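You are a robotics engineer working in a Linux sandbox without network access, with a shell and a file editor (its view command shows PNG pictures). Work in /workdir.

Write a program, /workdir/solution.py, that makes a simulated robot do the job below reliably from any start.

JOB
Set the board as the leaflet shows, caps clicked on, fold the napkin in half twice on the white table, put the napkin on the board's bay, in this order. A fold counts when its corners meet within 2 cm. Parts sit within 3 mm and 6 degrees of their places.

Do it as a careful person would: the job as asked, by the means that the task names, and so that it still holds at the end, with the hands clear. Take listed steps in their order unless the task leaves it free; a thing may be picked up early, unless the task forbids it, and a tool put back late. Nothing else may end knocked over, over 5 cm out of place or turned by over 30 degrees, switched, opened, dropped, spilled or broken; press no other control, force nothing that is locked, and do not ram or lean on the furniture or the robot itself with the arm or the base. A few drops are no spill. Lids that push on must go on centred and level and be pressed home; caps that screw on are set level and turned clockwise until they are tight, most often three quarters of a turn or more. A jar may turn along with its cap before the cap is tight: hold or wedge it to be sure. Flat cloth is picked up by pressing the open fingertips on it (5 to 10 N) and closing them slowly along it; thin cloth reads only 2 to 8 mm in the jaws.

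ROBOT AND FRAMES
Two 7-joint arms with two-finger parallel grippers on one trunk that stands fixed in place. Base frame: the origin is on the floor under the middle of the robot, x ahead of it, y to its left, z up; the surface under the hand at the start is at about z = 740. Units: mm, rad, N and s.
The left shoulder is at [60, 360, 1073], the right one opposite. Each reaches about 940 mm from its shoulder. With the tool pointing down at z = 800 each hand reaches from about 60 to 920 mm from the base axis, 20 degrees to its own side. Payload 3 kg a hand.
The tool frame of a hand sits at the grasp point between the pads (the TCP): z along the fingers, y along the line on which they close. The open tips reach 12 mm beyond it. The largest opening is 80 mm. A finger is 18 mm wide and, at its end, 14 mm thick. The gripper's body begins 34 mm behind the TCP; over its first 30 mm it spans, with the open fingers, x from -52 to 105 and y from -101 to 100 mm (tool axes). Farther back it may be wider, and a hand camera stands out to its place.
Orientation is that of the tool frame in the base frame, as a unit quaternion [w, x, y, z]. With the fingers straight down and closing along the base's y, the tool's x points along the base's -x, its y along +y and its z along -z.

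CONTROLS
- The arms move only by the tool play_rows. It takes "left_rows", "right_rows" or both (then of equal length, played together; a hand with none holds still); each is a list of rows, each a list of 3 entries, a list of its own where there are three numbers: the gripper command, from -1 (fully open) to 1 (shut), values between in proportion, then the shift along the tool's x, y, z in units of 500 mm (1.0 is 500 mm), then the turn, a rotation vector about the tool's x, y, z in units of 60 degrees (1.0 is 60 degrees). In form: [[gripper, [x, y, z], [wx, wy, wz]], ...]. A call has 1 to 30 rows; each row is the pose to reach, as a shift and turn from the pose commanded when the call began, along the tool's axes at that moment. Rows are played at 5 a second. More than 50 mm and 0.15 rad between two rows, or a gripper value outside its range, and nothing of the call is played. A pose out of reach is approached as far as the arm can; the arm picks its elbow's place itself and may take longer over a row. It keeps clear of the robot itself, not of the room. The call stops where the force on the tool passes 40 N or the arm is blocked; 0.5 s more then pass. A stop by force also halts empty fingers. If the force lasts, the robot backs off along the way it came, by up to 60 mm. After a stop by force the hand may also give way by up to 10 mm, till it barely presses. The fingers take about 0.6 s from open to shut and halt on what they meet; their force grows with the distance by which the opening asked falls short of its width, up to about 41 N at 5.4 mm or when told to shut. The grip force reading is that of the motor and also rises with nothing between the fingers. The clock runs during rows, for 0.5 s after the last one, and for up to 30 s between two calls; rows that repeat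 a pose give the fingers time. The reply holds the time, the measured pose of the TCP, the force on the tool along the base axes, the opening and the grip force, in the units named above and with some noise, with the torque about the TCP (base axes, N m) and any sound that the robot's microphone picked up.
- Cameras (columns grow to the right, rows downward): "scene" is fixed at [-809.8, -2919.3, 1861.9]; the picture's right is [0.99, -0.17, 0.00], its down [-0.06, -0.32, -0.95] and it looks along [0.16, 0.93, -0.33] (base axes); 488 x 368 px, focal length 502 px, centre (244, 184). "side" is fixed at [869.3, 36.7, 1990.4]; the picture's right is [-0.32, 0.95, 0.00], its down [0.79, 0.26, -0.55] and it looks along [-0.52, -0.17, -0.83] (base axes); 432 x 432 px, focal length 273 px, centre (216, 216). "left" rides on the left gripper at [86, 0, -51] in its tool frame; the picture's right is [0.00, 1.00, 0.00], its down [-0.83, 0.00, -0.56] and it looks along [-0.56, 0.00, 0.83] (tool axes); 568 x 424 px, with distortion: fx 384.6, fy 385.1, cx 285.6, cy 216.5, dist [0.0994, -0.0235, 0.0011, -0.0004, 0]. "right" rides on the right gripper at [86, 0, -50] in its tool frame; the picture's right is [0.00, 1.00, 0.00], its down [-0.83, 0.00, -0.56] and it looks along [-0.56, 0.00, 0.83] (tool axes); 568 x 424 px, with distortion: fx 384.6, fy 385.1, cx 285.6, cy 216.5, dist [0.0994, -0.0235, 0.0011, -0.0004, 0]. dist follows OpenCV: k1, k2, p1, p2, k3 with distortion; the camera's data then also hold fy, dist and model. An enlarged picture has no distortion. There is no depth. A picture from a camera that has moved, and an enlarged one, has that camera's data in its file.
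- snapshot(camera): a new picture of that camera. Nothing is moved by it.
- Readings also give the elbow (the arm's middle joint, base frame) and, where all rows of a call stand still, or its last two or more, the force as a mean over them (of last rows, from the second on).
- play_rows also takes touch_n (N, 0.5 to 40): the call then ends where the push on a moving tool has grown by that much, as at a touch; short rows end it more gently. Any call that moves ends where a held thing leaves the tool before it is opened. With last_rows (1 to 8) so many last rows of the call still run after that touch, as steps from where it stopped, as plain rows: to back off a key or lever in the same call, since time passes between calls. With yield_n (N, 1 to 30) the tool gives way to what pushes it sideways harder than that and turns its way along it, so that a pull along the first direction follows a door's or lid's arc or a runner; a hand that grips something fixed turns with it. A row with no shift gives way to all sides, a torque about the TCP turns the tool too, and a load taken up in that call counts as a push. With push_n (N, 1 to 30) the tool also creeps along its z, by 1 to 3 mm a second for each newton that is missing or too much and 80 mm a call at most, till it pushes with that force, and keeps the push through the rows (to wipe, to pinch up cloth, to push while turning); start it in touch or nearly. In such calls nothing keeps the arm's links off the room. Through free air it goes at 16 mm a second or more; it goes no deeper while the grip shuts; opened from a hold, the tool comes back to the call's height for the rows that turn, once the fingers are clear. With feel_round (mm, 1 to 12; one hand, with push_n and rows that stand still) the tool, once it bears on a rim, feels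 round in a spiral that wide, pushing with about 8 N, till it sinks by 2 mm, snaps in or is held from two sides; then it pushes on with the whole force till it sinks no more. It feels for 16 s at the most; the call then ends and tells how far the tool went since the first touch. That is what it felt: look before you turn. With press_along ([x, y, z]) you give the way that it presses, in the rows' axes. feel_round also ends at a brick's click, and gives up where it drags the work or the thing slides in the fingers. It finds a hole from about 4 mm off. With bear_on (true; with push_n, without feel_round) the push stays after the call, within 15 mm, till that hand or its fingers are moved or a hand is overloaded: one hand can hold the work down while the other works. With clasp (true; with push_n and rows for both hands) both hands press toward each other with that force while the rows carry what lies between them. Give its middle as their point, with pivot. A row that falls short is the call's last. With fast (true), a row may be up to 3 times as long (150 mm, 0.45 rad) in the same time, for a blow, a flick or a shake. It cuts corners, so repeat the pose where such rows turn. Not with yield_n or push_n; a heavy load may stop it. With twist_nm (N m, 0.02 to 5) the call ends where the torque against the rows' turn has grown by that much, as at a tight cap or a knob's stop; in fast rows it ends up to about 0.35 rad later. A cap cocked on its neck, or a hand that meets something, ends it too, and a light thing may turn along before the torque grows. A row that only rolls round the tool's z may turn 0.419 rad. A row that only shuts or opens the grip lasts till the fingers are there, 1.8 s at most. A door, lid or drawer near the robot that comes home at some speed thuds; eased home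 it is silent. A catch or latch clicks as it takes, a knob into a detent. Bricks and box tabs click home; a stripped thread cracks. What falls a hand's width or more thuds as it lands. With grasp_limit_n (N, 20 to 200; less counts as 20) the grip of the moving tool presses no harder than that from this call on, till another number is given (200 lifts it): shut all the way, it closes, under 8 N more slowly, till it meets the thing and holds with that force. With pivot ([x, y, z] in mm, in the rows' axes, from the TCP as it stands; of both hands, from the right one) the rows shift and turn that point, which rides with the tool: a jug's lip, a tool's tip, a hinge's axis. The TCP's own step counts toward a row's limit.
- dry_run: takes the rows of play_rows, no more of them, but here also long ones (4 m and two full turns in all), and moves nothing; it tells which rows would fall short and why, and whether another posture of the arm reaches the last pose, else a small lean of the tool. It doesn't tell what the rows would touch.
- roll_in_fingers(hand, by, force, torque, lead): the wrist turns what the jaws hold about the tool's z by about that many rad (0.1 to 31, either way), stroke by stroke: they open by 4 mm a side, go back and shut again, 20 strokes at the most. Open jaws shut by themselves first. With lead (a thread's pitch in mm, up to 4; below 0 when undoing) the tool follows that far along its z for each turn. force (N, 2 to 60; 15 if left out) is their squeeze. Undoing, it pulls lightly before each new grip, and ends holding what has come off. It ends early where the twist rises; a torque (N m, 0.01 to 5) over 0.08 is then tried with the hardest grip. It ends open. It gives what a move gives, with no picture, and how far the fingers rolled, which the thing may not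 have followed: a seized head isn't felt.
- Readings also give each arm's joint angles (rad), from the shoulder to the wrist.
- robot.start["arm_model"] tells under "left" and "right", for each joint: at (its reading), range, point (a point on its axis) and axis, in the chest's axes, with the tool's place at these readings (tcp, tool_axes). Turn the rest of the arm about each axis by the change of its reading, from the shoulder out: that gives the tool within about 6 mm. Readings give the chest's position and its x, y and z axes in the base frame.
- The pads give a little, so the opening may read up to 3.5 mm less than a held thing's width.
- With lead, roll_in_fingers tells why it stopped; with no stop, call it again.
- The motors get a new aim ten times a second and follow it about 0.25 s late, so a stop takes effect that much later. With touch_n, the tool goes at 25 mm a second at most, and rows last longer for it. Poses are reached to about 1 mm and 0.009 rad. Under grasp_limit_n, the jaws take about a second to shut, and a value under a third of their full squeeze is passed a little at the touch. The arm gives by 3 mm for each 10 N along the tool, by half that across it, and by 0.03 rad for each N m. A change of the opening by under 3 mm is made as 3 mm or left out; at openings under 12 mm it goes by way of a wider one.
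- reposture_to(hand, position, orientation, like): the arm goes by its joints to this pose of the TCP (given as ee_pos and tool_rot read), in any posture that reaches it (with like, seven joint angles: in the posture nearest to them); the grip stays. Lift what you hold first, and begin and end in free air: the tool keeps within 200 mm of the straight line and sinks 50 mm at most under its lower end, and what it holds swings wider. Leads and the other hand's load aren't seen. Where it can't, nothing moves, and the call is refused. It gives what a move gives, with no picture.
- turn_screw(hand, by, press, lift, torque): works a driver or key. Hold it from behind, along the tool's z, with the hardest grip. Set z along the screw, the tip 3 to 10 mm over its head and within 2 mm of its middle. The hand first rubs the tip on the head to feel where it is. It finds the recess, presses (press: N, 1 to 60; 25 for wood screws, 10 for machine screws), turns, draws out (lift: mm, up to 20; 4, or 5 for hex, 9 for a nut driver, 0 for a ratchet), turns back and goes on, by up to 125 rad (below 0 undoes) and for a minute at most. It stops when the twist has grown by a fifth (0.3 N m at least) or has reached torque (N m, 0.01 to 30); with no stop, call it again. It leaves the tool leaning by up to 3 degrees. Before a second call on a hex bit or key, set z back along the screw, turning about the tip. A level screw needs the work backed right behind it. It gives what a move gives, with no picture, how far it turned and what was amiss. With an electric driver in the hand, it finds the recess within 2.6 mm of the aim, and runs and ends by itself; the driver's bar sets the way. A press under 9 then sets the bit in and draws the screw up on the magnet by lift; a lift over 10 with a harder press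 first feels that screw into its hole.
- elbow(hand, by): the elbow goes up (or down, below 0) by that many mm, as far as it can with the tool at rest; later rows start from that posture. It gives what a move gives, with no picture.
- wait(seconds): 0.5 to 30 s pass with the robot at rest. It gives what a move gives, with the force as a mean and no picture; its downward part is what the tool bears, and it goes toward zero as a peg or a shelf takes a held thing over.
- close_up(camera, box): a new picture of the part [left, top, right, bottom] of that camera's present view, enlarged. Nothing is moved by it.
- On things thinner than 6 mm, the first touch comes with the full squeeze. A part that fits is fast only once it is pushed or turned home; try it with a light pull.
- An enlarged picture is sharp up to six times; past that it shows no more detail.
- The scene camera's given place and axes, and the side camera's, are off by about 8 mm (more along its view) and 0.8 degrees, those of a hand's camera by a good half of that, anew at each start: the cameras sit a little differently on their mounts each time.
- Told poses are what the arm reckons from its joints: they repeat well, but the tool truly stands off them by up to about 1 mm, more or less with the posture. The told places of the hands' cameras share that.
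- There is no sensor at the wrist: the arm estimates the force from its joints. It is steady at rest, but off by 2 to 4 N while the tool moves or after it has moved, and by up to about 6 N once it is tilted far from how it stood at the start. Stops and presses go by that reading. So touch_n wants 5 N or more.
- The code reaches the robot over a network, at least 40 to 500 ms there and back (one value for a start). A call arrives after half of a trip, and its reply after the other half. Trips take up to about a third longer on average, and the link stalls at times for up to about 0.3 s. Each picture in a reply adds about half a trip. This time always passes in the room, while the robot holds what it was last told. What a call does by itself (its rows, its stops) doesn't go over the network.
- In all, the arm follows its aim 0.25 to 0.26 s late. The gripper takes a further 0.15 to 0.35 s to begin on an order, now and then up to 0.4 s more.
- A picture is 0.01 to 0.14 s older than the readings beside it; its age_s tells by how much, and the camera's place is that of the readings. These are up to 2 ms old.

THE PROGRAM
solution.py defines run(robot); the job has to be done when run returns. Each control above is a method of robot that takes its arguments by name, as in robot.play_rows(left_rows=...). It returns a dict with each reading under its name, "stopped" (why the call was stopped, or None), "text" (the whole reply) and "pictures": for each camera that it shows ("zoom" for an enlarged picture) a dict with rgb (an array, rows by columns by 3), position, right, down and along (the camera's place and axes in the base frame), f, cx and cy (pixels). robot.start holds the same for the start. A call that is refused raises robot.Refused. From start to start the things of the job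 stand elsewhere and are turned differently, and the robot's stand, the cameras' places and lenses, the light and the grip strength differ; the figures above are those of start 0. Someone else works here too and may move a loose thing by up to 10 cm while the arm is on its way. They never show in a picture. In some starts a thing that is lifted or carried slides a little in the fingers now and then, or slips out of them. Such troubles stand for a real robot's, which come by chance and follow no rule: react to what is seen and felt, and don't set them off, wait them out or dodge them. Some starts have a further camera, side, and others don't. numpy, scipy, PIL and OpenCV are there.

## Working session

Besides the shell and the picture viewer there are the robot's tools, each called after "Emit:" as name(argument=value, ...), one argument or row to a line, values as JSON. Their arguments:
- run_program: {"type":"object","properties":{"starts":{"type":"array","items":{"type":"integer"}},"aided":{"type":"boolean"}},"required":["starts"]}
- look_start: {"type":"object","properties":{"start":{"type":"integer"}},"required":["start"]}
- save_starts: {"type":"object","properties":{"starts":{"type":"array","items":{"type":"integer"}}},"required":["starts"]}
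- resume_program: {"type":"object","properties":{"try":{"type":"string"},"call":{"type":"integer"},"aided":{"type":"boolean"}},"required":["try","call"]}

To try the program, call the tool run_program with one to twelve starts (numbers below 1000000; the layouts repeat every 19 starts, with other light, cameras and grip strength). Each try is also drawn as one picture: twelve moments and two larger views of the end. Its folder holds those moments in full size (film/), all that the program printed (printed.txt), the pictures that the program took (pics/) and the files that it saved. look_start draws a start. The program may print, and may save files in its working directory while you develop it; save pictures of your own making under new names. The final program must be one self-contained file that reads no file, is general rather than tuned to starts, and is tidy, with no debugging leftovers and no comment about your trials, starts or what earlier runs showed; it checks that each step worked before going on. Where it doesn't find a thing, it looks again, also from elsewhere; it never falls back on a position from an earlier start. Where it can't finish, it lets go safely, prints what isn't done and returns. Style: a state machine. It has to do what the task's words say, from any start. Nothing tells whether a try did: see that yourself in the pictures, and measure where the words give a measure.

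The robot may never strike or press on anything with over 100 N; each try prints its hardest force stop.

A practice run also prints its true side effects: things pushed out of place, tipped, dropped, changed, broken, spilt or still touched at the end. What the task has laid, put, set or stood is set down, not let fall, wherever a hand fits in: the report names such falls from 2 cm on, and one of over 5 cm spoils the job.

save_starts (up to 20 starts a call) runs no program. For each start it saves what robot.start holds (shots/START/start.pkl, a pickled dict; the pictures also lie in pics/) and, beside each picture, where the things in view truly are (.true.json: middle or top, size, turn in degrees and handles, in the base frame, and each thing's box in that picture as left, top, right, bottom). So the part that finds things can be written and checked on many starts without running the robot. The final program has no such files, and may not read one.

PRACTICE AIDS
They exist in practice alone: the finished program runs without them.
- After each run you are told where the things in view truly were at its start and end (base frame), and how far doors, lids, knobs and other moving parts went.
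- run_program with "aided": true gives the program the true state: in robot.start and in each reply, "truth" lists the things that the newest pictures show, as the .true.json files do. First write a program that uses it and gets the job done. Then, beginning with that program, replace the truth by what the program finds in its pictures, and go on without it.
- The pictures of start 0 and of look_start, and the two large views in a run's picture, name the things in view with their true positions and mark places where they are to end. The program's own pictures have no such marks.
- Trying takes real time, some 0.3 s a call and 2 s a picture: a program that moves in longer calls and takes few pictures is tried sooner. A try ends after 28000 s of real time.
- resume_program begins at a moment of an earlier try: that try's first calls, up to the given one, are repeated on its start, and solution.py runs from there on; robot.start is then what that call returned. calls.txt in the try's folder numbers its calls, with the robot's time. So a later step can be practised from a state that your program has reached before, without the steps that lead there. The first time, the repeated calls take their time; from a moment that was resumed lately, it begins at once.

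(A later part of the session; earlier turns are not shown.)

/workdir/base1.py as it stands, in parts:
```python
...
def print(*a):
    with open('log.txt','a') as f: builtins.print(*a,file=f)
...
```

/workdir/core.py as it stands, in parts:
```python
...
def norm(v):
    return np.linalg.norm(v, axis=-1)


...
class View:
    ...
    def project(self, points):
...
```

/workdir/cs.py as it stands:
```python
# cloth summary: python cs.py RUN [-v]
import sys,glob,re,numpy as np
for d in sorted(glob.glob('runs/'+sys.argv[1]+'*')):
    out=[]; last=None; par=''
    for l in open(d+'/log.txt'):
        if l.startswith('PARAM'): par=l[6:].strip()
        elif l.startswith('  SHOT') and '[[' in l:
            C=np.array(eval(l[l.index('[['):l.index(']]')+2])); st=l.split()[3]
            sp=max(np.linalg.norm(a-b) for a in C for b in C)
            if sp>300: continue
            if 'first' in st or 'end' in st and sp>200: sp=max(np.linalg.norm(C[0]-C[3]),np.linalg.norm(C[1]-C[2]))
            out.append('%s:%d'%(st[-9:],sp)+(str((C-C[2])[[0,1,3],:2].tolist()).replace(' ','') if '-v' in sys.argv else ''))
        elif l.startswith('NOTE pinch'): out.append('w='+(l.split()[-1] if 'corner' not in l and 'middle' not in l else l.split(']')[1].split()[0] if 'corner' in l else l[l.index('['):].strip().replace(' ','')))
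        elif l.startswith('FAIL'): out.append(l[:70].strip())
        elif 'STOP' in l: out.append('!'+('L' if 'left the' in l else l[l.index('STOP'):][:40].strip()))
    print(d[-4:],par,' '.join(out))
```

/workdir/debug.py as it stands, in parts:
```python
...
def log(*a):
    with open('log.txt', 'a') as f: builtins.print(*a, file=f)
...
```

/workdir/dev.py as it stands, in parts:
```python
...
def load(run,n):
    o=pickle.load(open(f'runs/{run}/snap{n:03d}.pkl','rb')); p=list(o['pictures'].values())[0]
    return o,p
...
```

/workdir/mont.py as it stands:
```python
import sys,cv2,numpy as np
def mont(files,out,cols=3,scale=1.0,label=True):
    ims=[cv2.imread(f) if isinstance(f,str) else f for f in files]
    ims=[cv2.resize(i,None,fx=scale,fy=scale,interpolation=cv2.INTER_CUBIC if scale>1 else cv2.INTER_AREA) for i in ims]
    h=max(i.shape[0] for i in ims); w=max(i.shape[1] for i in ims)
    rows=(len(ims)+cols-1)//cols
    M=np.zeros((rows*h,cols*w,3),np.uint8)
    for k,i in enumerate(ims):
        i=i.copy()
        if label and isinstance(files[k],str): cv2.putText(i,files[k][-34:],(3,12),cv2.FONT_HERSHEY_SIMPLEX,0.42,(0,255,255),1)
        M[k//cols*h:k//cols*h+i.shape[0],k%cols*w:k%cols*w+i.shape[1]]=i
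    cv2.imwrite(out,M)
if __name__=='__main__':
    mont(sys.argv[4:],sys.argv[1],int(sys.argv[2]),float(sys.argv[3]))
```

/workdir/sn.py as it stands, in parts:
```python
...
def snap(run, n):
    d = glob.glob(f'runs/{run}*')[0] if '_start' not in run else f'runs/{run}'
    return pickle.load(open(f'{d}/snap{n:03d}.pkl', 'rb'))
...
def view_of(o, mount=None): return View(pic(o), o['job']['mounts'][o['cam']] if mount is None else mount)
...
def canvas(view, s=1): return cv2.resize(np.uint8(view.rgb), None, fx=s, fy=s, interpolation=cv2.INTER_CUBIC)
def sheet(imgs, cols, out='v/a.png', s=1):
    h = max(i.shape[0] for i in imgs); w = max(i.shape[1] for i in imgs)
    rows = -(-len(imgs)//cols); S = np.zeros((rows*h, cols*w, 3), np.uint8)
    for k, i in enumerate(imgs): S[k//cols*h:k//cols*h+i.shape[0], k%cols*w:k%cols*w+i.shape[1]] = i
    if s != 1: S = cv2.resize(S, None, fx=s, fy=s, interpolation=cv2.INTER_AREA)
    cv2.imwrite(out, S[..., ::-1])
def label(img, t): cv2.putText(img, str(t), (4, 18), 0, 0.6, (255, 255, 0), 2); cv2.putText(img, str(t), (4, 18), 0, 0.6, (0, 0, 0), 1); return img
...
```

View /workdir/v/a.png

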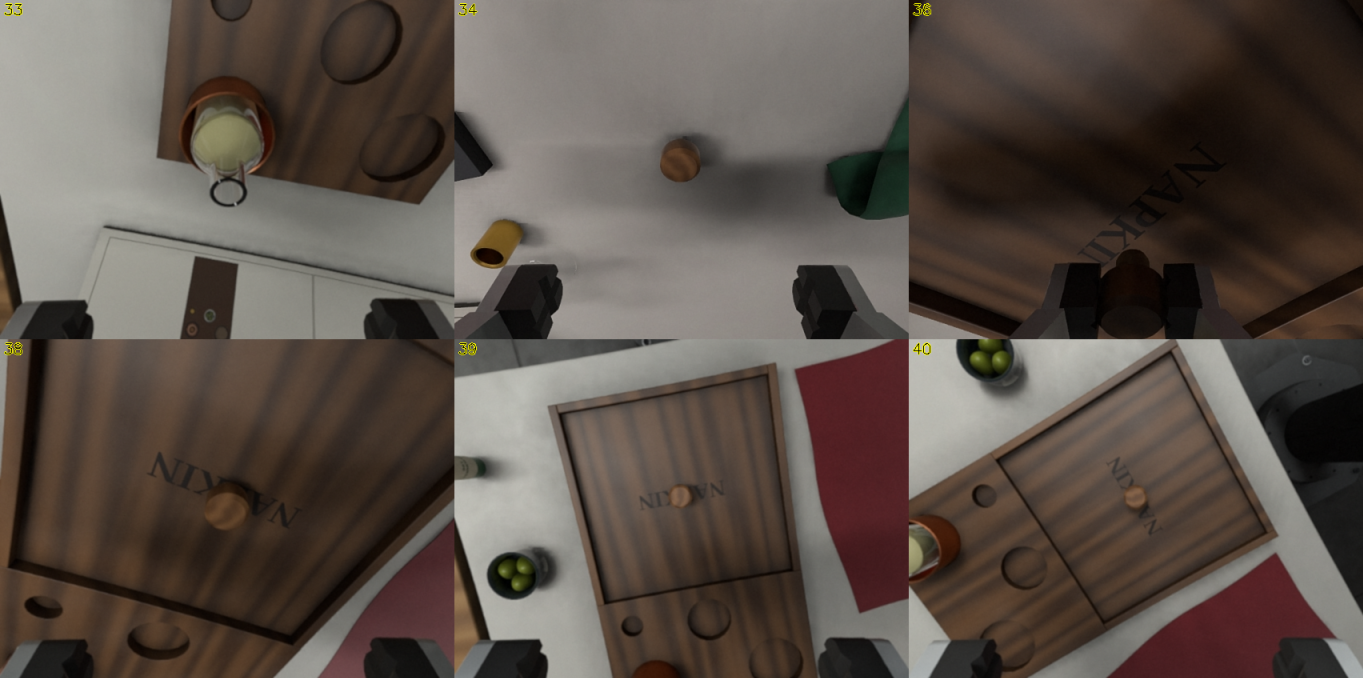

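```bash
cd /workdir; for s in 647 648 650 662; do echo "== $s"; awk '/STATE check_board/{p=1} p' runs/037_start$s/log.txt | grep -E "NOTE|FAIL|SHOT.*\[\[|STOP" | grep -v check_board | cut -c1-175 | sed -e 's/  SHOT//' -e 's/\[[0-9.]*, [-0-9.]*, [0-9.]*\] tilt [0-9]*//' ; done
```

```text
== 647
 51 left look_at_napkin  [[395, 291, 741], [391, 31, 742], [654, 23, 741], [658, 284, 741]]
 52 left look_at_napkin  [[395, 291, 741], [391, 31, 742], [654, 23, 741], [658, 284, 741]]
NOTE look_at_napkin cap [528.13, 153.99] -0.92 [268.14, 267.01] 0.92
 53 right pinch_middle [[395, 291, 741], [391, 31, 742], [654, 23, 741], [658, 284, 741]]
 54 left pinch_middle [[395, 291, 741], [391, 31, 742], [654, 23, 741], [658, 284, 741]]
FAIL pinch_middle Failed('the fingers did not take one clean pleat')
 55 left look_at_napkin [[395, 294, 741], [382, 38, 742], [641, 22, 741], [654, 281, 741]]
NOTE look_at_napkin cap [521.85, 153.91] -2.7 [267.46, 265.27] 0.91
 56 right pinch_middle [[395, 294, 741], [382, 38, 742], [641, 22, 741], [654, 281, 741]]
 57 left pinch_middle [[395, 294, 741], [382, 38, 742], [641, 22, 741], [654, 281, 741]]
NOTE pinch_middle cap [2.0, 2.3]
 58 left look_at_napkin [[562, 310, 741], [559, 50, 741], [564, 52, 742], [559, 310, 742]]
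NOTE look_at_napkin cap [501.26, 175.96] -0.46 [136.12, 267.99] 0.88
 59 left pinch_end [[562, 310, 741], [559, 50, 741], [564, 52, 742], [559, 310, 742]]
NOTE pinch_end cap 5.5
 60 left look_at_napkin [[562, 50, 749], [559, 49, 741], [563, 50, 741], [558, 44, 741]]
NOTE look_at_napkin cap [502.18, 111.19] -0.5 [139.2, 133.02] 0.88
 61 left turn_napkin [[562, 50, 749], [559, 49, 741], [563, 50, 741], [558, 44, 741]]
 62 left look_at_napkin [[501, 224, 750], [505, 221, 741], [501, 223, 741], [509, 225, 741]]
NOTE look_at_napkin cap [502.23, 135.69] 133.03 [135.9, 135.08] 0.9
 63 left pinch_corner [[501, 224, 750], [505, 221, 741], [501, 223, 741], [509, 225, 741]]
NOTE pinch_corner cap 3.6
 64 left look_at_napkin  [[477, -36, 761], [490, -27, 754], [491, -37, 755], [497, -31, 755]]
NOTE look_at_napkin cap [498.01, -117.34] 140.96 [134.92, 133.13] 0.91
== 648
 51 left look_at_napkin  [[383, 253, 741], [364, -6, 742], [626, -30, 741], [645, 230, 741]]
NOTE look_at_napkin cap [505.51, 107.23] -5.21 [270.66, 264.95] 0.92
 52 right pinch_middle [[383, 253, 741], [364, -6, 742], [626, -30, 741], [645, 230, 741]]
 53 left pinch_middle [[383, 253, 741], [364, -6, 742], [626, -30, 741], [645, 230, 741]]
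NOTE pinch_middle cap [2.1, 1.8]
 54 left look_at_napkin [[560, 208, 741], [554, -53, 741], [560, -51, 742], [558, 208, 742]]
NOTE look_at_napkin cap [498.22, 73.71] -0.44 [135.08, 266.97] 0.89
 55 left pinch_end [[560, 208, 741], [554, -53, 741], [560, -51, 742], [558, 208, 742]]
NOTE pinch_end cap 5.4
 56 left look_at_napkin [[559, -47, 748], [555, -52, 741], [561, -52, 741], [556, -53, 742]]
NOTE look_at_napkin cap [496.71, 9.97] 0.0 [139.0, 134.0] 0.87
 57 left turn_napkin [[559, -47, 748], [555, -52, 741], [561, -52, 741], [556, -53, 742]]
 58 left look_at_napkin [[494, 123, 750], [504, 123, 741], [500, 126, 741], [503, 124, 742]]
NOTE look_at_napkin cap [499.25, 38.75] 135.0 [141.71, 133.23] 0.87
 59 left pinch_corner [[494, 123, 750], [504, 123, 741], [500, 126, 741], [503, 124, 742]]
  t=562.9 [16] {'push_n': 14} l [501.0, -10.3, 754.4] F=[0.3, -0.6, 2.8] T=[0.12, 0.02, -0.19] w=12.0 gf=0.2 STOP stopped in row 16 (left hand): the held thing left the tool; 
NOTE pinch_corner cap 4.5
 60 left look_at_napkin  [[454, -141, 761], [461, -132, 754], [460, -135, 755], [463, -140, 756]]
NOTE look_at_napkin cap [484.9, -217.51] 151.93 [135.18, 128.94] 0.91
== 650
 80 left look_at_napkin  [[445, 291, 741], [441, 31, 742], [704, 24, 741], [708, 284, 741]]
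NOTE look_at_napkin cap [577.43, 152.32] -1.59 [269.9, 265.01] 0.92
 81 right pinch_middle [[445, 291, 741], [441, 31, 742], [704, 24, 741], [708, 284, 741]]
 82 left pinch_middle [[445, 291, 741], [441, 31, 742], [704, 24, 741], [708, 284, 741]]
FAIL pinch_middle Failed('the fingers did not take one clean pleat')
 83 left look_at_napkin [[438, 292, 741], [429, 35, 742], [689, 22, 741], [697, 282, 741]]
NOTE look_at_napkin cap [568.42, 152.63] -2.28 [267.57, 264.21] 0.91
 84 right pinch_middle [[438, 292, 741], [429, 35, 742], [689, 22, 741], [697, 282, 741]]
 85 left pinch_middle [[438, 292, 741], [429, 35, 742], [689, 22, 741], [697, 282, 741]]
FAIL pinch_middle Failed('the fingers did not take one clean pleat')
 86 left look_at_napkin [[431, 287, 741], [432, 31, 742], [692, 25, 741], [691, 282, 741]]
NOTE look_at_napkin cap [565.42, 151.63] 0.0 [265.0, 265.0] 0.91
 87 right pinch_middle [[431, 287, 741], [432, 31, 742], [692, 25, 741], [691, 282, 741]]
 88 left pinch_middle [[431, 287, 741], [432, 31, 742], [692, 25, 741], [691, 282, 741]]
NOTE pinch_middle cap [1.9, 1.9]
 89 left look_at_napkin [[610, 312, 741], [606, 51, 741], [613, 49, 742], [609, 308, 742]]
NOTE look_at_napkin cap [553.01, 175.23] -0.68 [134.7, 267.43] 0.89
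 90 left pinch_end [[610, 312, 741], [606, 51, 741], [613, 49, 742], [609, 308, 742]]
NOTE pinch_end cap 7.7
 91 left look_at_napkin [[607, 49, 750], [606, 53, 741], [614, 51, 742], [607, 40, 742]]
NOTE look_at_napkin cap [555.82, 110.29] -3.39 [138.06, 133.88] 0.87
 92 left turn_napkin [[607, 49, 750], [606, 53, 741], [614, 51, 742], [607, 40, 742]]
 93 left look_at_napkin [[553, 221, 750], [552, 217, 741], [549, 224, 742], [560, 227, 742]]
NOTE look_at_napkin cap [553.78, 136.8] 135.0 [138.18, 133.94] 0.88
 94 left pinch_corner [[553, 221, 750], [552, 217, 741], [549, 224, 742], [560, 227, 742]]
NOTE pinch_corner cap 4.1
 95 left look_at_napkin  [[544, -33, 764], [551, -35, 754], [547, -33, 754], [559, -28, 754]]
NOTE look_at_napkin cap [555.57, -117.45] 135.0 [136.06, 135.35] 0.86
== 662
 69 left look_at_napkin  [[295, 241, 741], [291, -19, 742], [554, -26, 741], [557, 234, 741]]
 70 left look_at_napkin  [[295, 241, 741], [291, -19, 742], [554, -26, 741], [557, 234, 741]]
 71 left look_at_napkin  [[295, 241, 741], [291, -19, 742], [554, -26, 741], [557, 234, 741]]
NOTE look_at_napkin cap [426.79, 104.01] -1.57 [269.73, 265.26] 0.92
 72 right pinch_middle [[295, 241, 741], [291, -19, 742], [554, -26, 741], [557, 234, 741]]
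 73 left pinch_middle [[295, 241, 741], [291, -19, 742], [554, -26, 741], [557, 234, 741]]
  t=608.7 [4] {'push_n': 10, 'grasp_limit_n': 200} r [420.5, -7.9, 754.4] F=[-0.2, -0.6, 0.7] T=[-0.01, 0.19, -0.11] w=52.9 gf=0.1 l [427.6, 223.2, 753.6] F=[-2.2, -1.2, 1.3] 
  t=610.4 [2] {'push_n': 10} r [421.3, -7.0, 754.2] F=[1.3, 1.0, 2.9] T=[-0.17, 0.34, -0.02] w=23.2 gf=0.0 l [427.9, 222.7, 753.7] F=[0.1, -1.5, 1.7] T=[0.26, 0.06, 0.08] w=3.
FAIL pinch_middle Failed('the fingers did not take one clean pleat')
 74 left look_at_napkin [[295, 241, 741], [290, -18, 742], [552, -25, 741], [557, 233, 741]]
NOTE look_at_napkin cap [426.76, 105.42] -0.94 [267.29, 265.95] 0.91
 75 right pinch_middle [[295, 241, 741], [290, -18, 742], [552, -25, 741], [557, 233, 741]]
 76 left pinch_middle [[295, 241, 741], [290, -18, 742], [552, -25, 741], [557, 233, 741]]
  t=655.2 [4] {'push_n': 10, 'grasp_limit_n': 200} r [421.6, -8.2, 754.3] F=[0.0, 0.9, 2.2] T=[-0.1, 0.24, -0.04] w=54.0 gf=0.1 l [426.3, 223.4, 754.1] F=[0.0, -2.5, 0.7] T=[0
NOTE pinch_middle cap [1.9, 1.9]
 77 left look_at_napkin [[459, 260, 741], [455, 0, 741], [460, -3, 742], [458, 257, 742]]
NOTE look_at_napkin cap [399.27, 126.07] -0.7 [136.45, 267.5] 0.88
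 78 left pinch_end [[459, 260, 741], [455, 0, 741], [460, -3, 742], [458, 257, 742]]
  t=694.8 [16] {'push_n': 8} l [394.1, 231.5, 753.4] F=[-0.6, -2.9, 2.0] T=[0.42, 0.01, -0.02] w=37.0 gf=0.1 STOP stopped in row 6 (left hand): the force on the tool passed it
NOTE pinch_end cap 5.1
 79 left look_at_napkin [[457, -14, 746], [454, 15, 741], [458, 11, 742], [455, -20, 741]]
NOTE look_at_napkin cap [397.33, 57.98] -3.93 [135.36, 144.08] 0.88
 80 left turn_napkin [[457, -15, 746], [454, 15, 741], [458, 11, 742], [454, -20, 741]]
 81 left look_at_napkin [[401, 184, 745], [386, 159, 741], [385, 165, 742], [408, 185, 741]]
NOTE look_at_napkin cap [399.83, 90.46] 135.74 [136.35, 143.4] 0.89
 82 left pinch_corner [[401, 184, 745], [386, 159, 741], [385, 165, 742], [408, 185, 741]]
NOTE pinch_corner cap 4.6
 83 left look_at_napkin  [[389, -79, 759], [375, -97, 754], [376, -100, 755], [397, -79, 754]]
NOTE look_at_napkin cap [397.78, -170.79] 139.99 [133.75, 139.63] 0.86
```

```bash
cd /workdir; echo 662; grep -E "^  t=(60[6-9]|61[0-2]|65[3-8]|69[0-9]|70[0-2])\." runs/037_start662/log.txt | cut -c1-330; echo 647;  grep -B6 "FAIL pinch_middle" runs/037_start647/log.txt | grep "t=" | cut -c1-260;  echo 650;  grep -B3 "FAIL pinch_middle" runs/037_start650/log.txt | grep "t=" | cut -c1-260
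```

```text
662
  t=607.2 [3]  r [420.3, -8.2, 754.3] F=[0.7, -0.4, 4.5] T=[0.0, 0.33, -0.07] w=52.9 gf=0.0 l [426.7, 223.6, 753.7] F=[-0.1, -2.4, 2.7] T=[0.38, 0.02, 0.02] w=52.9 gf=0.0
  t=608.7 [4] {'push_n': 10, 'grasp_limit_n': 200} r [420.5, -7.9, 754.4] F=[-0.2, -0.6, 0.7] T=[-0.01, 0.19, -0.11] w=52.9 gf=0.1 l [427.6, 223.2, 753.6] F=[-2.2, -1.2, 1.3] T=[0.34, -0.2, -0.02] w=52.9 gf=0.0 STOP stopped in row 4 (left hand): the force on the tool passed its limit at 40 N (the readings are from after the stop
  t=610.4 [2] {'push_n': 10} r [421.3, -7.0, 754.2] F=[1.3, 1.0, 2.9] T=[-0.17, 0.34, -0.02] w=23.2 gf=0.0 l [427.9, 222.7, 753.7] F=[0.1, -1.5, 1.7] T=[0.26, 0.06, 0.08] w=3.5 gf=0.1 STOP stopped in row 1 (left hand): the force on the tool passed its limit at 40 N (the readings are from after the stop); the commanded pose is no
  t=653.2 [3]  r [421.1, -8.5, 754.3] F=[-0.1, 0.8, 4.0] T=[-0.08, 0.21, 0.0] w=54.0 gf=0.1 l [425.1, 223.6, 753.5] F=[-1.0, -2.4, 4.9] T=[0.5, -0.05, -0.12] w=54.0 gf=0.0
  t=655.2 [4] {'push_n': 10, 'grasp_limit_n': 200} r [421.6, -8.2, 754.3] F=[0.0, 0.9, 2.2] T=[-0.1, 0.24, -0.04] w=54.0 gf=0.1 l [426.3, 223.4, 754.1] F=[0.0, -2.5, 0.7] T=[0.35, 0.04, -0.02] w=54.0 gf=0.0 STOP stopped in row 4 (left hand): the force on the tool passed its limit at 40 N (the readings are from after the stop); t
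  t=658.0 [2] {'push_n': 10} r [422.1, -7.6, 754.4] F=[1.4, 1.1, 8.4] T=[-0.13, 0.06, 0.09] w=1.9 gf=41.6 l [426.7, 222.9, 753.7] F=[-5.7, -0.3, 29.4] T=[0.41, 0.28, -0.03] w=1.9 gf=43.3
  t=691.4 [3]  l [393.9, 237.4, 753.0] F=[-1.9, -1.7, 4.5] T=[0.15, -0.14, -0.18] w=53.2 gf=0.1
  t=692.9 [4] {'push_n': 8, 'grasp_limit_n': 200} l [394.0, 237.4, 753.0] F=[-2.7, -0.4, 6.6] T=[0.17, -0.12, -0.16] w=53.2 gf=1.0
  t=694.8 [16] {'push_n': 8} l [394.1, 231.5, 753.4] F=[-0.6, -2.9, 2.0] T=[0.42, 0.01, -0.02] w=37.0 gf=0.1 STOP stopped in row 6 (left hand): the force on the tool passed its limit at 40 N (the readings are from after the stop); the commanded pose is now the measured one
  t=696.3 [2] {'push_n': 8} l [394.1, 231.5, 754.0] F=[-1.2, -0.6, 2.5] T=[0.14, -0.09, 0.0] w=5.1 gf=4.0
647
  t=409.1 [3]  r [521.9, 40.4, 753.7] F=[0.7, -2.3, 2.2] T=[0.17, 0.3, 0.07] w=53.7 gf=0.0 l [525.8, 272.7, 753.9] F=[-0.6, -1.5, -0.9] T=[0.06, 0.03, 0.02] w=54.0 gf=0.0
  t=410.5 [4] {'push_n': 10, 'grasp_limit_n': 200} r [522.8, 40.8, 753.2] F=[-0.2, -4.0, 9.9] T=[0.07, 0.46, 0.06] w=53.8 gf=0.3 l [526.0, 272.6, 753.5] F=[-3.2, -1.7, 9.8] T=[0.15, 0.14, 0.0] w=54.1 gf=0.2
  t=416.2 [2] {'push_n': 10} r [522.5, 41.6, 753.2] F=[-1.4, 1.7, 10.4] T=[0.11, 0.03, -0.01] w=2.3 gf=6.3 l [527.5, 272.4, 753.2] F=[-0.2, -2.0, 9.2] T=[0.12, 0.08, -0.02] w=5.5 gf=4.8
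  t=422.8 [4] {'push_n': 5} r [522.5, 40.7, 753.5] F=[2.2, 0.5, 4.8] T=[0.12, 0.44, 0.07] w=59.5 gf=0.0 l [527.3, 272.7, 753.3] F=[-0.1, -2.2, 4.4] T=[0.21, 0.07, -0.06] w=59.3 gf=0.0
650
  t=665.7 [4] {'push_n': 10, 'grasp_limit_n': 200} r [570.7, 39.8, 753.4] F=[1.2, -2.7, 9.6] T=[0.19, 0.01, 0.23] w=54.0 gf=0.0 l [577.9, 271.9, 753.4] F=[-1.0, 0.3, 10.7] T=[0.01, 0.17, -0.09] w=54.0 gf=0.4
  t=671.6 [2] {'push_n': 10} r [571.4, 39.8, 753.8] F=[0.2, -2.1, 10.3] T=[0.09, -0.04, 0.1] w=4.8 gf=7.4 l [578.7, 271.6, 753.6] F=[-0.8, 0.0, 10.0] T=[0.12, 0.11, 0.01] w=6.0 gf=4.7
  t=678.6 [4] {'push_n': 5} r [570.8, 39.6, 753.6] F=[1.7, -1.0, 4.9] T=[0.14, 0.19, 0.09] w=60.2 gf=0.1 l [578.6, 271.8, 753.6] F=[2.2, -0.6, 5.0] T=[0.16, 0.2, -0.03] w=60.2 gf=0.1
  t=713.0 [4] {'push_n': 10, 'grasp_limit_n': 200} r [559.0, 40.5, 753.5] F=[-0.7, -4.7, 9.8] T=[0.36, -0.03, 0.34] w=54.2 gf=0.1 l [568.5, 272.9, 753.8] F=[-0.5, 1.8, 9.5] T=[-0.2, 0.05, -0.02] w=54.0 gf=0.4
  t=718.9 [2] {'push_n': 10} r [559.3, 40.5, 753.7] F=[-0.3, -3.4, 10.3] T=[0.3, -0.13, 0.12] w=4.1 gf=11.7 l [569.4, 272.2, 753.6] F=[0.9, 0.5, 10.2] T=[-0.21, 0.06, -0.13] w=1.9 gf=40.2
  t=721.1 [4] {'push_n': 5} r [558.7, 40.0, 753.7] F=[0.9, -2.2, 6.1] T=[0.19, -0.02, 0.3] w=59.5 gf=0.1 l [569.1, 272.2, 753.6] F=[2.5, 0.3, 5.5] T=[0.0, -0.08, -0.17] w=60.0 gf=0.2
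```

```bash
cd /workdir; grep -l "passed its limit" runs/*/log.txt | while read f; do echo "$f $(grep -c 'passed its limit' $f) $(grep -m1 'passed its limit' $f | cut -c1-150)"; done | cut -c1-230; python - <<'E'
import json,glob
for s in range(19):
    f=glob.glob(f'/workdir/shots/{s}/pics/*scene.true.json')+glob.glob(f'/workdir/shots/{s}/*scene.true.json')
    T={}
    for g in glob.glob(f'/workdir/shots/{s}/**/*.true.json',recursive=True):
        d=json.load(open(g)); d=d if isinstance(d,list) else d.get('things',d)
        for t in d: T[t['name']]=t
    c=lambda n: [round(v) for v in (T[n].get('centre') or T[n].get('top'))[:2]] if n in T else None
    print(s,'B',c('martini board'),'nap',c('napkin'),'leaf',c('leaflet'),T.get('leaflet',{}).get('turn',T.get('leaflet',{}).get('yaw')))
E
```

```text
runs/012_start35/log.txt 2 grip[52, 52, 52, 52] t=9.1 r=16 stopped in row 4 (left hand): the force on the tool passed its limit at 40 N (the readings are from after the stop); t
runs/014_start36/log.txt 2 grip[55, 55, 55, 55] t=43.5 r=111 stopped in row 3 (left hand): the force on the tool passed its limit at 40 N (the readings are from after the stop) 
runs/020_start38/log.txt 1 grip[20, 35, 50, 50] t=119.5 r=331 stopped in row 1 (left hand): the force on the tool passed its limit at 40 N (the readings are from after the stop)
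runs/021_start233/log.txt 2 grip[0, 0] t=52.6 r=183 stopped in row 1 (right hand): the force on the tool passed its limit at 40 N (the readings are from after the stop); the comm
runs/021_start234/log.txt 2 grip[0, 0] t=56.0 r=188 stopped in row 1 (right hand): the force on the tool passed its limit at 40 N (the readings are from after the stop); the comm
runs/024_start348/log.txt 1 move t=53.9 r=166 stopped in row 24 (left hand): the force on the tool passed its limit at 40 N (the readings are from after the stop); the commanded 
runs/027_start424/log.txt 1 move t=86.8 r=230 stopped in row 4 (left hand): the force on the tool passed its limit at 44 N (the readings are from after the stop); the commanded p
runs/027_start435/log.txt 2 grip[69, 69, 58, 58, 47, 47, 36, 36, 25, 25, 14, 14] t=94.3 r=274 stopped in row 5 (left hand): the force on the tool passed its limit at 40 N (the re
runs/037_start653/log.txt 2   t=435.1 [2]  l [591.7, 154.4, 766.9] F=[0.2, 1.3, 6.6] T=[-0.38, 0.29, -0.08] w=18.6 gf=28.9 STOP stopped in row 2 (left hand): the force on the too
runs/037_start662/log.txt 4   t=608.7 [4] {'push_n': 10, 'grasp_limit_n': 200} r [420.5, -7.9, 754.4] F=[-0.2, -0.6, 0.7] T=[-0.01, 0.19, -0.11] w=52.9 gf=0.1 l [427.6, 223.2, 75
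0 B [515, -160] nap [478, 105] leaf [927, -136] -91.0
1 B [565, -110] nap [528, 155] leaf None None
2 B [565, -210] nap [508, 108] leaf None None
3 B [665, -60] nap [628, 205] leaf None None
4 B [615, -110] nap [578, 155] leaf None None
5 B [565, -160] nap [517, 113] leaf None None
6 B [565, -210] nap [521, 96] leaf None None
7 B [465, -210] nap [406, 65] leaf [841, -189] -93.0
8 B [615, -160] nap [578, 105] leaf None None
9 B [615, -110] nap [578, 155] leaf None None
10 B [615, -160] nap [581, 178] leaf None None
11 B [515, -160] nap [478, 105] leaf None None
12 B [565, -10] nap [528, 255] leaf None None
13 B [565, -210] nap [528, 55] leaf None None
14 B [565, -110] nap [528, 155] leaf [890, -81] -86.0
15 B [615, -160] nap [578, 105] leaf None None
16 B [465, -160] nap [428, 105] leaf [768, -132] -92.0
17 B [515, -210] nap [461, 66] leaf [904, -194] -91.0
18 B [615, -60] nap [573, 264] leaf None None
```

```bash
cd /workdir; cat > cv.py <<'E'
# crops of cloth pictures with true corners: python cv.py scale RUN:n ...
from sn import *
ims=[]
for a in sys.argv[2:]:
    r,n=a.split(':'); o=snap(r,int(n)); v=view_of(o); s=float(sys.argv[1])
    C=np.array([t for t in o['truth'] if t['name']=='napkin'][0]['own_corners']); m=np.array([t for t in o['truth'] if t['name']=='napkin'][0]['centre'])
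    im=canvas(v,s); im=np.uint8(255*(im/255.)**0.6)
    for c,col in zip(C,[(255,255,0),(0,255,0),(0,255,255),(0,0,255)]): cv2.circle(im,tuple(np.int32(v.project(c)*s)),2,col,-1)
    p=np.int32(v.project(m)*s); h=int(150*s); im=cv2.copyMakeBorder(im,h,h,h,h,0)[p[1]:p[1]+2*h,p[0]:p[0]+2*h]
    ims.append(label(im.copy(),a[-6:]))
sheet(ims,3)
E
python cv.py 1.6 037_start647:60 037_start647:62 037_start647:64 037_start650:91 037_start650:93 037_start650:95
```

```text
(no output)
```

View /workdir/v/a.png

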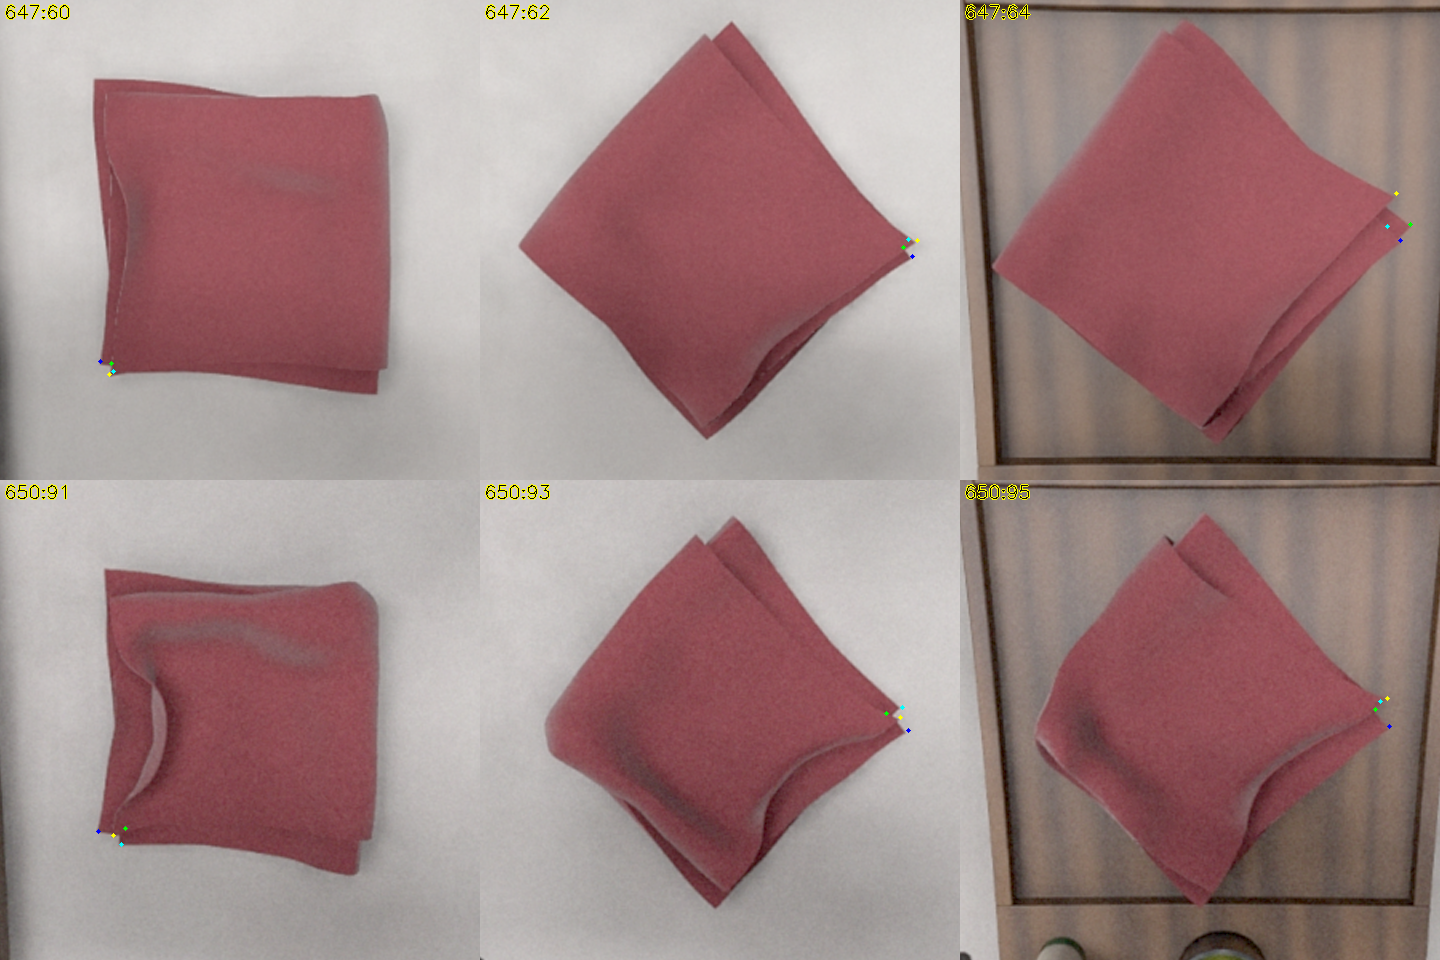

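```bash
cd /workdir; python cs.py 036 -v | sed -e 's/.*second_fold/ /' | cut -c1-330 | head -14; for d in runs/028*; do echo $d; grep -E "PARAM|corners|CORN|spread" $d/log.txt | tail -4 | cut -c1-200; done | head -30
```

```text
t594 {} w=[5.3,2.0] irst_fold:35[[14,278],[31,18],[14,260]] w=3.6 cond_fold:36[[31,15],[31,19],[27,19]] rn_napkin:35[[-32,14],[-34,11],[-32,8]] w=3.6 _into_bay:38[[-36,14],[-34,13],[-32,10]] re_napkin:42[[-39,16],[-32,18],[-30,14]] re_napkin:94[[-93,14],[-27,16],[-41,17]]
t595 {} w=[2.0,2.0] irst_fold:33[[13,276],[10,32],[12,260]] w=3.9 cond_fold:41[[-9,-3],[6,31],[-12,-6]] rn_napkin:39[[6,0],[-26,-16],[11,-2]] w=3.9 _into_bay:39[[4,2],[-26,-17],[10,-1]] re_napkin:42[[4,3],[-32,8],[10,2]] re_napkin:23[[-3,9],[-19,1],[4,7]]
t606 {} w=[2.0,2.0] irst_fold:3[[-2,260],[-3,0],[-4,260]] w=5.8 cond_fold:6[[-6,-2],[-4,0],[-4,-5]] rn_napkin:7[[-1,1],[2,-3],[6,2]] w=3.7 _into_bay:8[[-3,1],[3,-3],[5,2]] re_napkin:13[[-8,0],[-3,-1],[5,2]] re_napkin:55[[-50,1],[5,-3],[-21,9]]
  Failed('the second fold is not true')
t613 {'ins': 36} w=[1.9,2.1] irst_fold:31[[14,277],[27,17],[14,260]] w=4.0 cond_fold:30[[21,10],[27,15],[17,13]] rn_napkin:30[[-24,10],[-29,10],[-22,5]] w=11.2 _into_bay:42[[-42,1],[-29,6],[-36,-4]] re_napkin:55[[-55,6],[-28,12],[-41,0]] re_napkin:78[[-78,4],[-27,12],[-49,0]]
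t614 {'ins': 36} w=[6.8,2.2] irst_fold:25[[17,277],[9,22],[14,259]] FAIL check_first_fold Failed('the first fold is not true')
t625 {'ins': 48} w=[2.2,2.2] irst_fold:5[[-3,260],[-5,-1],[-6,260]] w=5.5 cond_fold:8[[-1,4],[-5,0],[-4,-2]] rn_napkin:10[[-4,-1],[4,-4],[4,-2]] w=4.6 _into_bay:12[[-5,-2],[4,-4],[4,-2]] re_napkin:13[[-12,-4],[-2,2],[1,-5]] re_napkin:39[[-39,1],[-1,1],[-9,-1]]
t627 {'ins': 48} w=[5.5,6.3] !L irst_fold:6[[2,260],[-2,-1],[-4,260]] w=6.3 cond_fold:13[[-1,2],[-2,0],[-8,-6]] rn_napkin:14[[-3,-1],[2,-1],[9,-1]] w=3.0 _into_bay:20[[-13,-7],[4,0],[5,-3]] re_napkin:17[[-8,-6],[1,7],[8,-2]] re_napkin:40[[-37,-3],[2,6],[1,0]]
t632 {'z': 815} w=[1.9,1.9] irst_fold:5[[-2,259],[-5,-2],[-4,258]] w=5.7 cond_fold:7[[-1,4],[-4,0],[-2,-3]] rn_napkin:9[[-6,-2],[3,-3],[3,1]] w=3.5 _into_bay:10[[-7,-1],[3,-2],[3,2]] re_napkin:15[[-9,-1],[0,6],[5,4]] re_napkin:55[[-54,-1],[1,5],[-8,7]]
t633 {'z': 815} w=[6.8,6.5] !L irst_fold:228[[-130,189],[5,11],[95,226]] FAIL check_first_fold Failed('the first fold is not true')
t644 {'sq': 90} w=[1.9,1.9] irst_fold:5[[-3,259],[-5,-1],[-5,259]] w=5.4 !L cond_fold:8[[-7,4],[-6,0],[-3,-1]] rn_napkin:5[[-1,-5],[4,-4],[2,-1]] w=3.2 _into_bay:9[[-3,-7],[5,-3],[2,-3]] re_napkin:7[[-4,-3],[3,-2],[0,-3]] re_napkin:45[[29,7],[-13,-10],[9,1]]
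t646 {'f': 9, 'sq': 90} w=[2.1,2.4] irst_fold:5[[-2,260],[-5,-1],[-6,260]] w=5.6 cond_fold:6[[-1,1],[-5,0],[-5,-4]] rn_napkin:9[[-2,-1],[4,-4],[7,-2]] w=11.9 _into_bay:15[[-9,1],[4,-2],[6,-1]] re_napkin:19[[-12,2],[0,5],[7,2]] re_napkin:28[[16,7],[-6,2],[22,1]]
runs/028_start475
runs/028_start480
runs/028_start481
runs/028_start492
runs/028_start494
runs/028_start499
runs/028_start500
runs/028_start511
runs/028_start513
runs/028_start518
runs/028_start519
runs/028_start530
```

```bash
cd /workdir; cat cl.py; sed -n 1,200p exp8.py | cut -c1-220
```

```text
import sys,re,glob,pickle,numpy as np,cv2
from mont import mont
def summary(d):
    print('==',d); stage=''; last=''
    for l in open(d+'/log.txt'):
        if l.startswith('{'): print(l.strip())
        elif l.startswith('STAGE'): stage=l[6:].strip()
        elif 'snap' in l[:9]:
            C=np.array(eval(l[l.index('[['):l.index(']]')+2])); sp=max(np.linalg.norm(a-b) for a in C for b in C)
            print('  %-11s'%stage,str(C.tolist()).replace(' ',''),l[l.index(']]')+2:].strip(),'spread %.0f'%sp,'|',last); stage=''
        elif ' t=' in l:
            last=' '.join('%s/%s'%m for m in re.findall(r'w=([\d.]+) gf=([\d.]+)',l))
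            if 'stopped' in l or 'short' in l: print('  !!',l[:200].strip())
        elif not l.startswith('half'): print('  ',l[:200].rstrip())
def pics(ds,out,scale=0.62):
    cols=[]
    for d in ds:
        ims=[]
        for f in sorted(glob.glob(d+'/snap*.pkl')):
            p=list(pickle.load(open(f,'rb'))['pictures'].values())[0]
            im=cv2.resize((255*(p['rgb'][...,::-1]/255.)**0.7).astype(np.uint8),(488,368))[50:330].copy()
            cv2.putText(im,d[-9:]+'/'+f[-6:-4],(4,18),0,0.6,(0,255,255),2); ims.append(im)
        cols.append(ims)
    n=max(map(len,cols)); z=np.zeros_like(cols[0][0])
    mont([c[i] if i<len(c) else z for i in range(1,n) for c in cols],out,len(cols),scale)
if __name__=='__main__':
    ds=sorted(glob.glob('runs/'+sys.argv[1]+'_*'))
    for d in ds: summary(d)
    pics(ds,'v/a.png',float(sys.argv[2]) if len(sys.argv)>2 else 0.62)
def go(b,h,way,**k):
    for _ in range(4):
        b.follow({h:way},**k)
        if not b.last['stopped']: return
        if len(way)>3:
            p=b.pose(h)[0]; i=int(np.argmin([np.linalg.norm(np.array(q)-p) for q,R in way])); way=way[min(i+1,len(way)-1):]
def turn(b,h,k,by):
    b.move(h,[*k,820],ori(-by/2),60); press(b,h,k,ori(-by/2),60,8,757)
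    for y in ((0,by/2) if by>100 else (by/2,)): b.follow({h:[(b.pose(h)[0]+A(0,12,0),ori(y))]},push_n=8)
    b.move(h,b.pose(h)[0]+A(0,0,70))
def planz(b,P):
    B,c=fold2(b,P); h='left'
    turn(b,h,c,P['turn'])
    X=red_pts(top(b,h,c+A(0,20),'turned'),745); C=b.C(); back=np.percentile(X[:,1],99.5)
    if P['turn']==135: front=np.percentile(X[:,1],0.05); x=X[X[:,1]<front+25,0].mean()
    else: x=np.median(X[:,0]); front=np.percentile(X[abs(X[:,0]-x)<20,1],0.2); m=X[:,1]<front+35; x=(np.percentile(X[m,0],1)+np.percentile(X[m,0],99))/2+P['dx']
    w=P['wr']; yw=P['yw']; R=ori(yw,0,P['rr'])
    if yw:
        b.move(h,[x,front+P['ins'],860],R); press(b,h,A(x,front+P['ins']),R,w,P['fr'],754); b.grip(h,list(np.repeat(np.linspace(w,14,7)[1:],2)),push_n=P['fr']); b.grip(h,[P['er']]*2,push_n=P['fr'])
    else: press(b,h,A(x,front+P['ins']-w/2),R,w,P['fr'],756); sweep2(b,h,A(0,1),w,P['fr'],P['er'])
    print('STAGE swept'); b.snap(h,[100,200,470,424])
    p=b.pose(h)[0]; e=A(B[0]-65+P['dx'],B[1]+(front+back)/2-p[1])*[1,0]+[0,B[1]-((front+back)/2-p[1])]; zt=P['zt']; R=ori(yw)
    go(b,h,[([p[0],p[1]-8,zt],R)],step=8); side(b,'lifted',[*p[:2]+A(0,50),770])
    go(b,h,[([e[0],e[1]+20,zt],R)],step=10)
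    go(b,h,[([*e,772],R)],step=6); b.grip(h,[20,40,50]); b.move(h,b.pose(h)[0]+A(0,0,90),step=20)
    b.move(h,[B[0]-90,B[1]+20,940],ori(0,-15),80); print('STAGE bay'); b.snap(h)
```

```bash
cd /workdir; cat > t11.py <<'E'
import sys,re,glob,numpy as np
for d in sorted(glob.glob('runs/027_*')+glob.glob('runs/028_*')):
    par=''; st={}; stage=''; w=''
    for l in open(d+'/log.txt'):
        if l.startswith('{'): par=l.strip()
        elif l.startswith('STAGE'): stage=l[6:].strip()
        elif 'snap' in l[:9] and '[[' in l:
            st[stage]=(np.array(eval(l[l.index('[['):l.index(']]')+2])),w); stage=''
        elif ' t=' in l: w=' '.join('%s'%m[0] for m in re.findall(r'w=([\d.]+) gf=([\d.]+)',l))
    if 'bay' in st and 'turned' in st:
        a,b=st['turned'][0],st['bay'][0]; f=lambda C:str((C-C[2])[[0,1,3],:2].astype(int).tolist()).replace(' ','')
        print(d[5:8],d[-3:],par.replace("'",'').replace(' ','')[:70],'w',st.get('swept',[0,0])[1],f(a),'->',f(b),'%.0f'%max(np.linalg.norm(p-q) for p in b for q in b))
E
python t11.py
```

```text
027 418 {} w 3.6 [[3,0],[3,-5],[11,0]] -> [[-3,2],[0,5],[9,-3]] 14
027 423 {wr:70,ins:56} w 4.8 [[0,-9],[4,-4],[7,-7]] -> [[11,-17],[-8,10],[14,-16]] 35
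027 424 {wr:46,ins:32} w 0.0 [[-1,3],[4,-4],[10,3]] -> [[-1,4],[4,-4],[10,3]] 13
027 435 {wr:80,ins:26,fr:7,yw:90} w 4.6 [[0,3],[2,-3],[9,3]] -> [[6,1],[-2,3],[19,-1]] 21
027 437 {wr:80,ins:36,fr:7,yw:90} w 6.4 [[1,-3],[4,-4],[7,-1]] -> [[-12,-7],[10,-3],[7,-7]] 22
027 442 {wr:80,ins:44,yw:90} w 3.9 [[1,-6],[1,-4],[6,-3]] -> [[4,-6],[28,-14],[16,-10]] 31
027 443 {turn:90,wr:42,ins:34,fr:18,rr:2} w 4.3 [[5,-5],[0,-2],[11,-5]] -> [[11,-11],[2,2],[13,-6]] 16
027 454 {turn:90,wr:36,ins:28,fr:18,rr:4} w 10.4 [[-4,-5],[-1,-5],[2,-7]] -> [[2,-11],[-1,1],[3,-7]] 15
027 456 {turn:90,wr:42,ins:34,fr:18,rr:2,dx:-35} w 4.4 [[-3,-8],[0,-4],[3,-11]] -> [[27,-26],[-13,4],[17,-17]] 51
027 461 {turn:180,wr:54,ins:40,fr:26} w 2.6 [[1,6],[1,-1],[5,11]] -> [[-4,-8],[-1,1],[7,9]] 22
027 462 {turn:180,wr:54,ins:40,fr:14,dx:40} w 12.4 [[1,7],[5,1],[8,11]] -> [[3,3],[3,7],[12,4]] 13
027 473 {turn:180,wr:50,ins:12,fr:10,yw:90} w 1.8 [[2,4],[4,0],[5,10]] -> [[-38,-44],[0,-4],[4,5]] 65
028 475 {} w 2.6 [[-1,2],[6,0],[7,9]] -> [[-9,3],[4,-2],[1,6]] 15
028 480 {} w 2.6 [[0,6],[5,2],[8,13]] -> [[1,4],[2,6],[10,7]] 12
028 481 {dx:50} w 13.0 [[1,7],[2,0],[3,12]] -> [[1,0],[1,4],[6,3]] 8
028 492 {dx:30} w 4.4 [[3,-8],[6,-1],[8,0]] -> [[4,-13],[5,5],[16,-7]] 19
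028 494 {wr:47,ins:33} w 3.1 [[-1,7],[3,1],[5,12]] -> [[-5,6],[13,23],[5,13]] 27
028 499 {wr:61,ins:47} w 3.1 [[3,3],[7,1],[9,9]] -> [[5,6],[28,15],[14,6]] 33
028 500 {wr:47,ins:33,dx:48} w 3.1 [[3,-5],[5,-2],[4,2]] -> [[-8,-11],[21,6],[0,-4]] 35
028 511 {fr:24} w 4.2 [[1,4],[5,1],[5,10]] -> [[-16,-13],[0,4],[3,10]] 31
028 513 {wr:60,ins:46,rr:2,dx:48} w 4.4 [[3,9],[1,0],[5,13]] -> [[1,10],[2,10],[6,12]] 13
028 518 {turn:90,wr:38,ins:29,fr:18,rr:4,dx:0} w 7.0 [[1,-3],[1,-5],[7,-6]] -> [[98,-98],[-22,1],[78,-89]] 156
028 519 {turn:90,wr:38,ins:29,fr:18,rr:4,dx:15} w 2.6 [[2,-1],[0,-4],[9,-6]] -> [[2,4],[1,2],[7,-3]] 10
028 530 {turn:90,wr:42,ins:33,fr:18,rr:4,dx:0} w 2.4 [[-1,-5],[-1,-6],[8,-8]] -> [[10,-18],[-2,-2],[7,-10]] 21
```

```bash
cd /workdir; for s in 647 648 653; do grep STATE runs/037_start$s/log.txt | awk '{print $2, $(NF-1), $NF}' | sed -e 's/t=//' -e 's/real=//' | awk -v s=$s 'NR>1{T[p]+=$2-t; R[p]+=$3-r} {p=$1;t=$2;r=$3} END{printf "%s total %d real %d: ",s,t,r; for(k in T) if (R[k]>25) printf "%s %d/%d, ",k,T[k],R[k]; print ""}'; done; nproc; python -c "import mujoco" 2>&1 | tail -1
```

```text
647 total 602 real 1226: align 7/26, calibrate 60/85, carry 45/90, survey 26/42, press 32/44, inspect 21/35, look_at_napkin 44/63, pinch_corner 17/68, second_fold 17/56, choose 23/54, approach 44/48, drag_into_bay 21/103, check_board 20/33, pinch_end 14/34, pinch_middle 47/124, grasp 44/63, release 21/29, set_down 45/83, turn_napkin 14/51, recover 11/33, first_fold 12/35, 
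648 total 613 real 1190: align 9/29, calibrate 70/94, carry 46/89, survey 31/45, press 30/41, inspect 24/40, look_at_napkin 33/47, pinch_corner 19/80, second_fold 18/56, choose 21/45, approach 42/48, drag_into_bay 22/106, check_board 23/31, pinch_end 16/38, pinch_middle 22/53, grasp 48/65, release 27/37, set_down 64/120, turn_napkin 17/51, first_fold 13/45, 
653 total 1181 real 2165: align 47/167, calibrate 193/261, carry 129/281, survey 83/130, inspect 33/53, choose 47/112, approach 101/112, grasp 83/126, release 36/55, set_down 312/689, search 41/70, find_board 44/65, 
2
```

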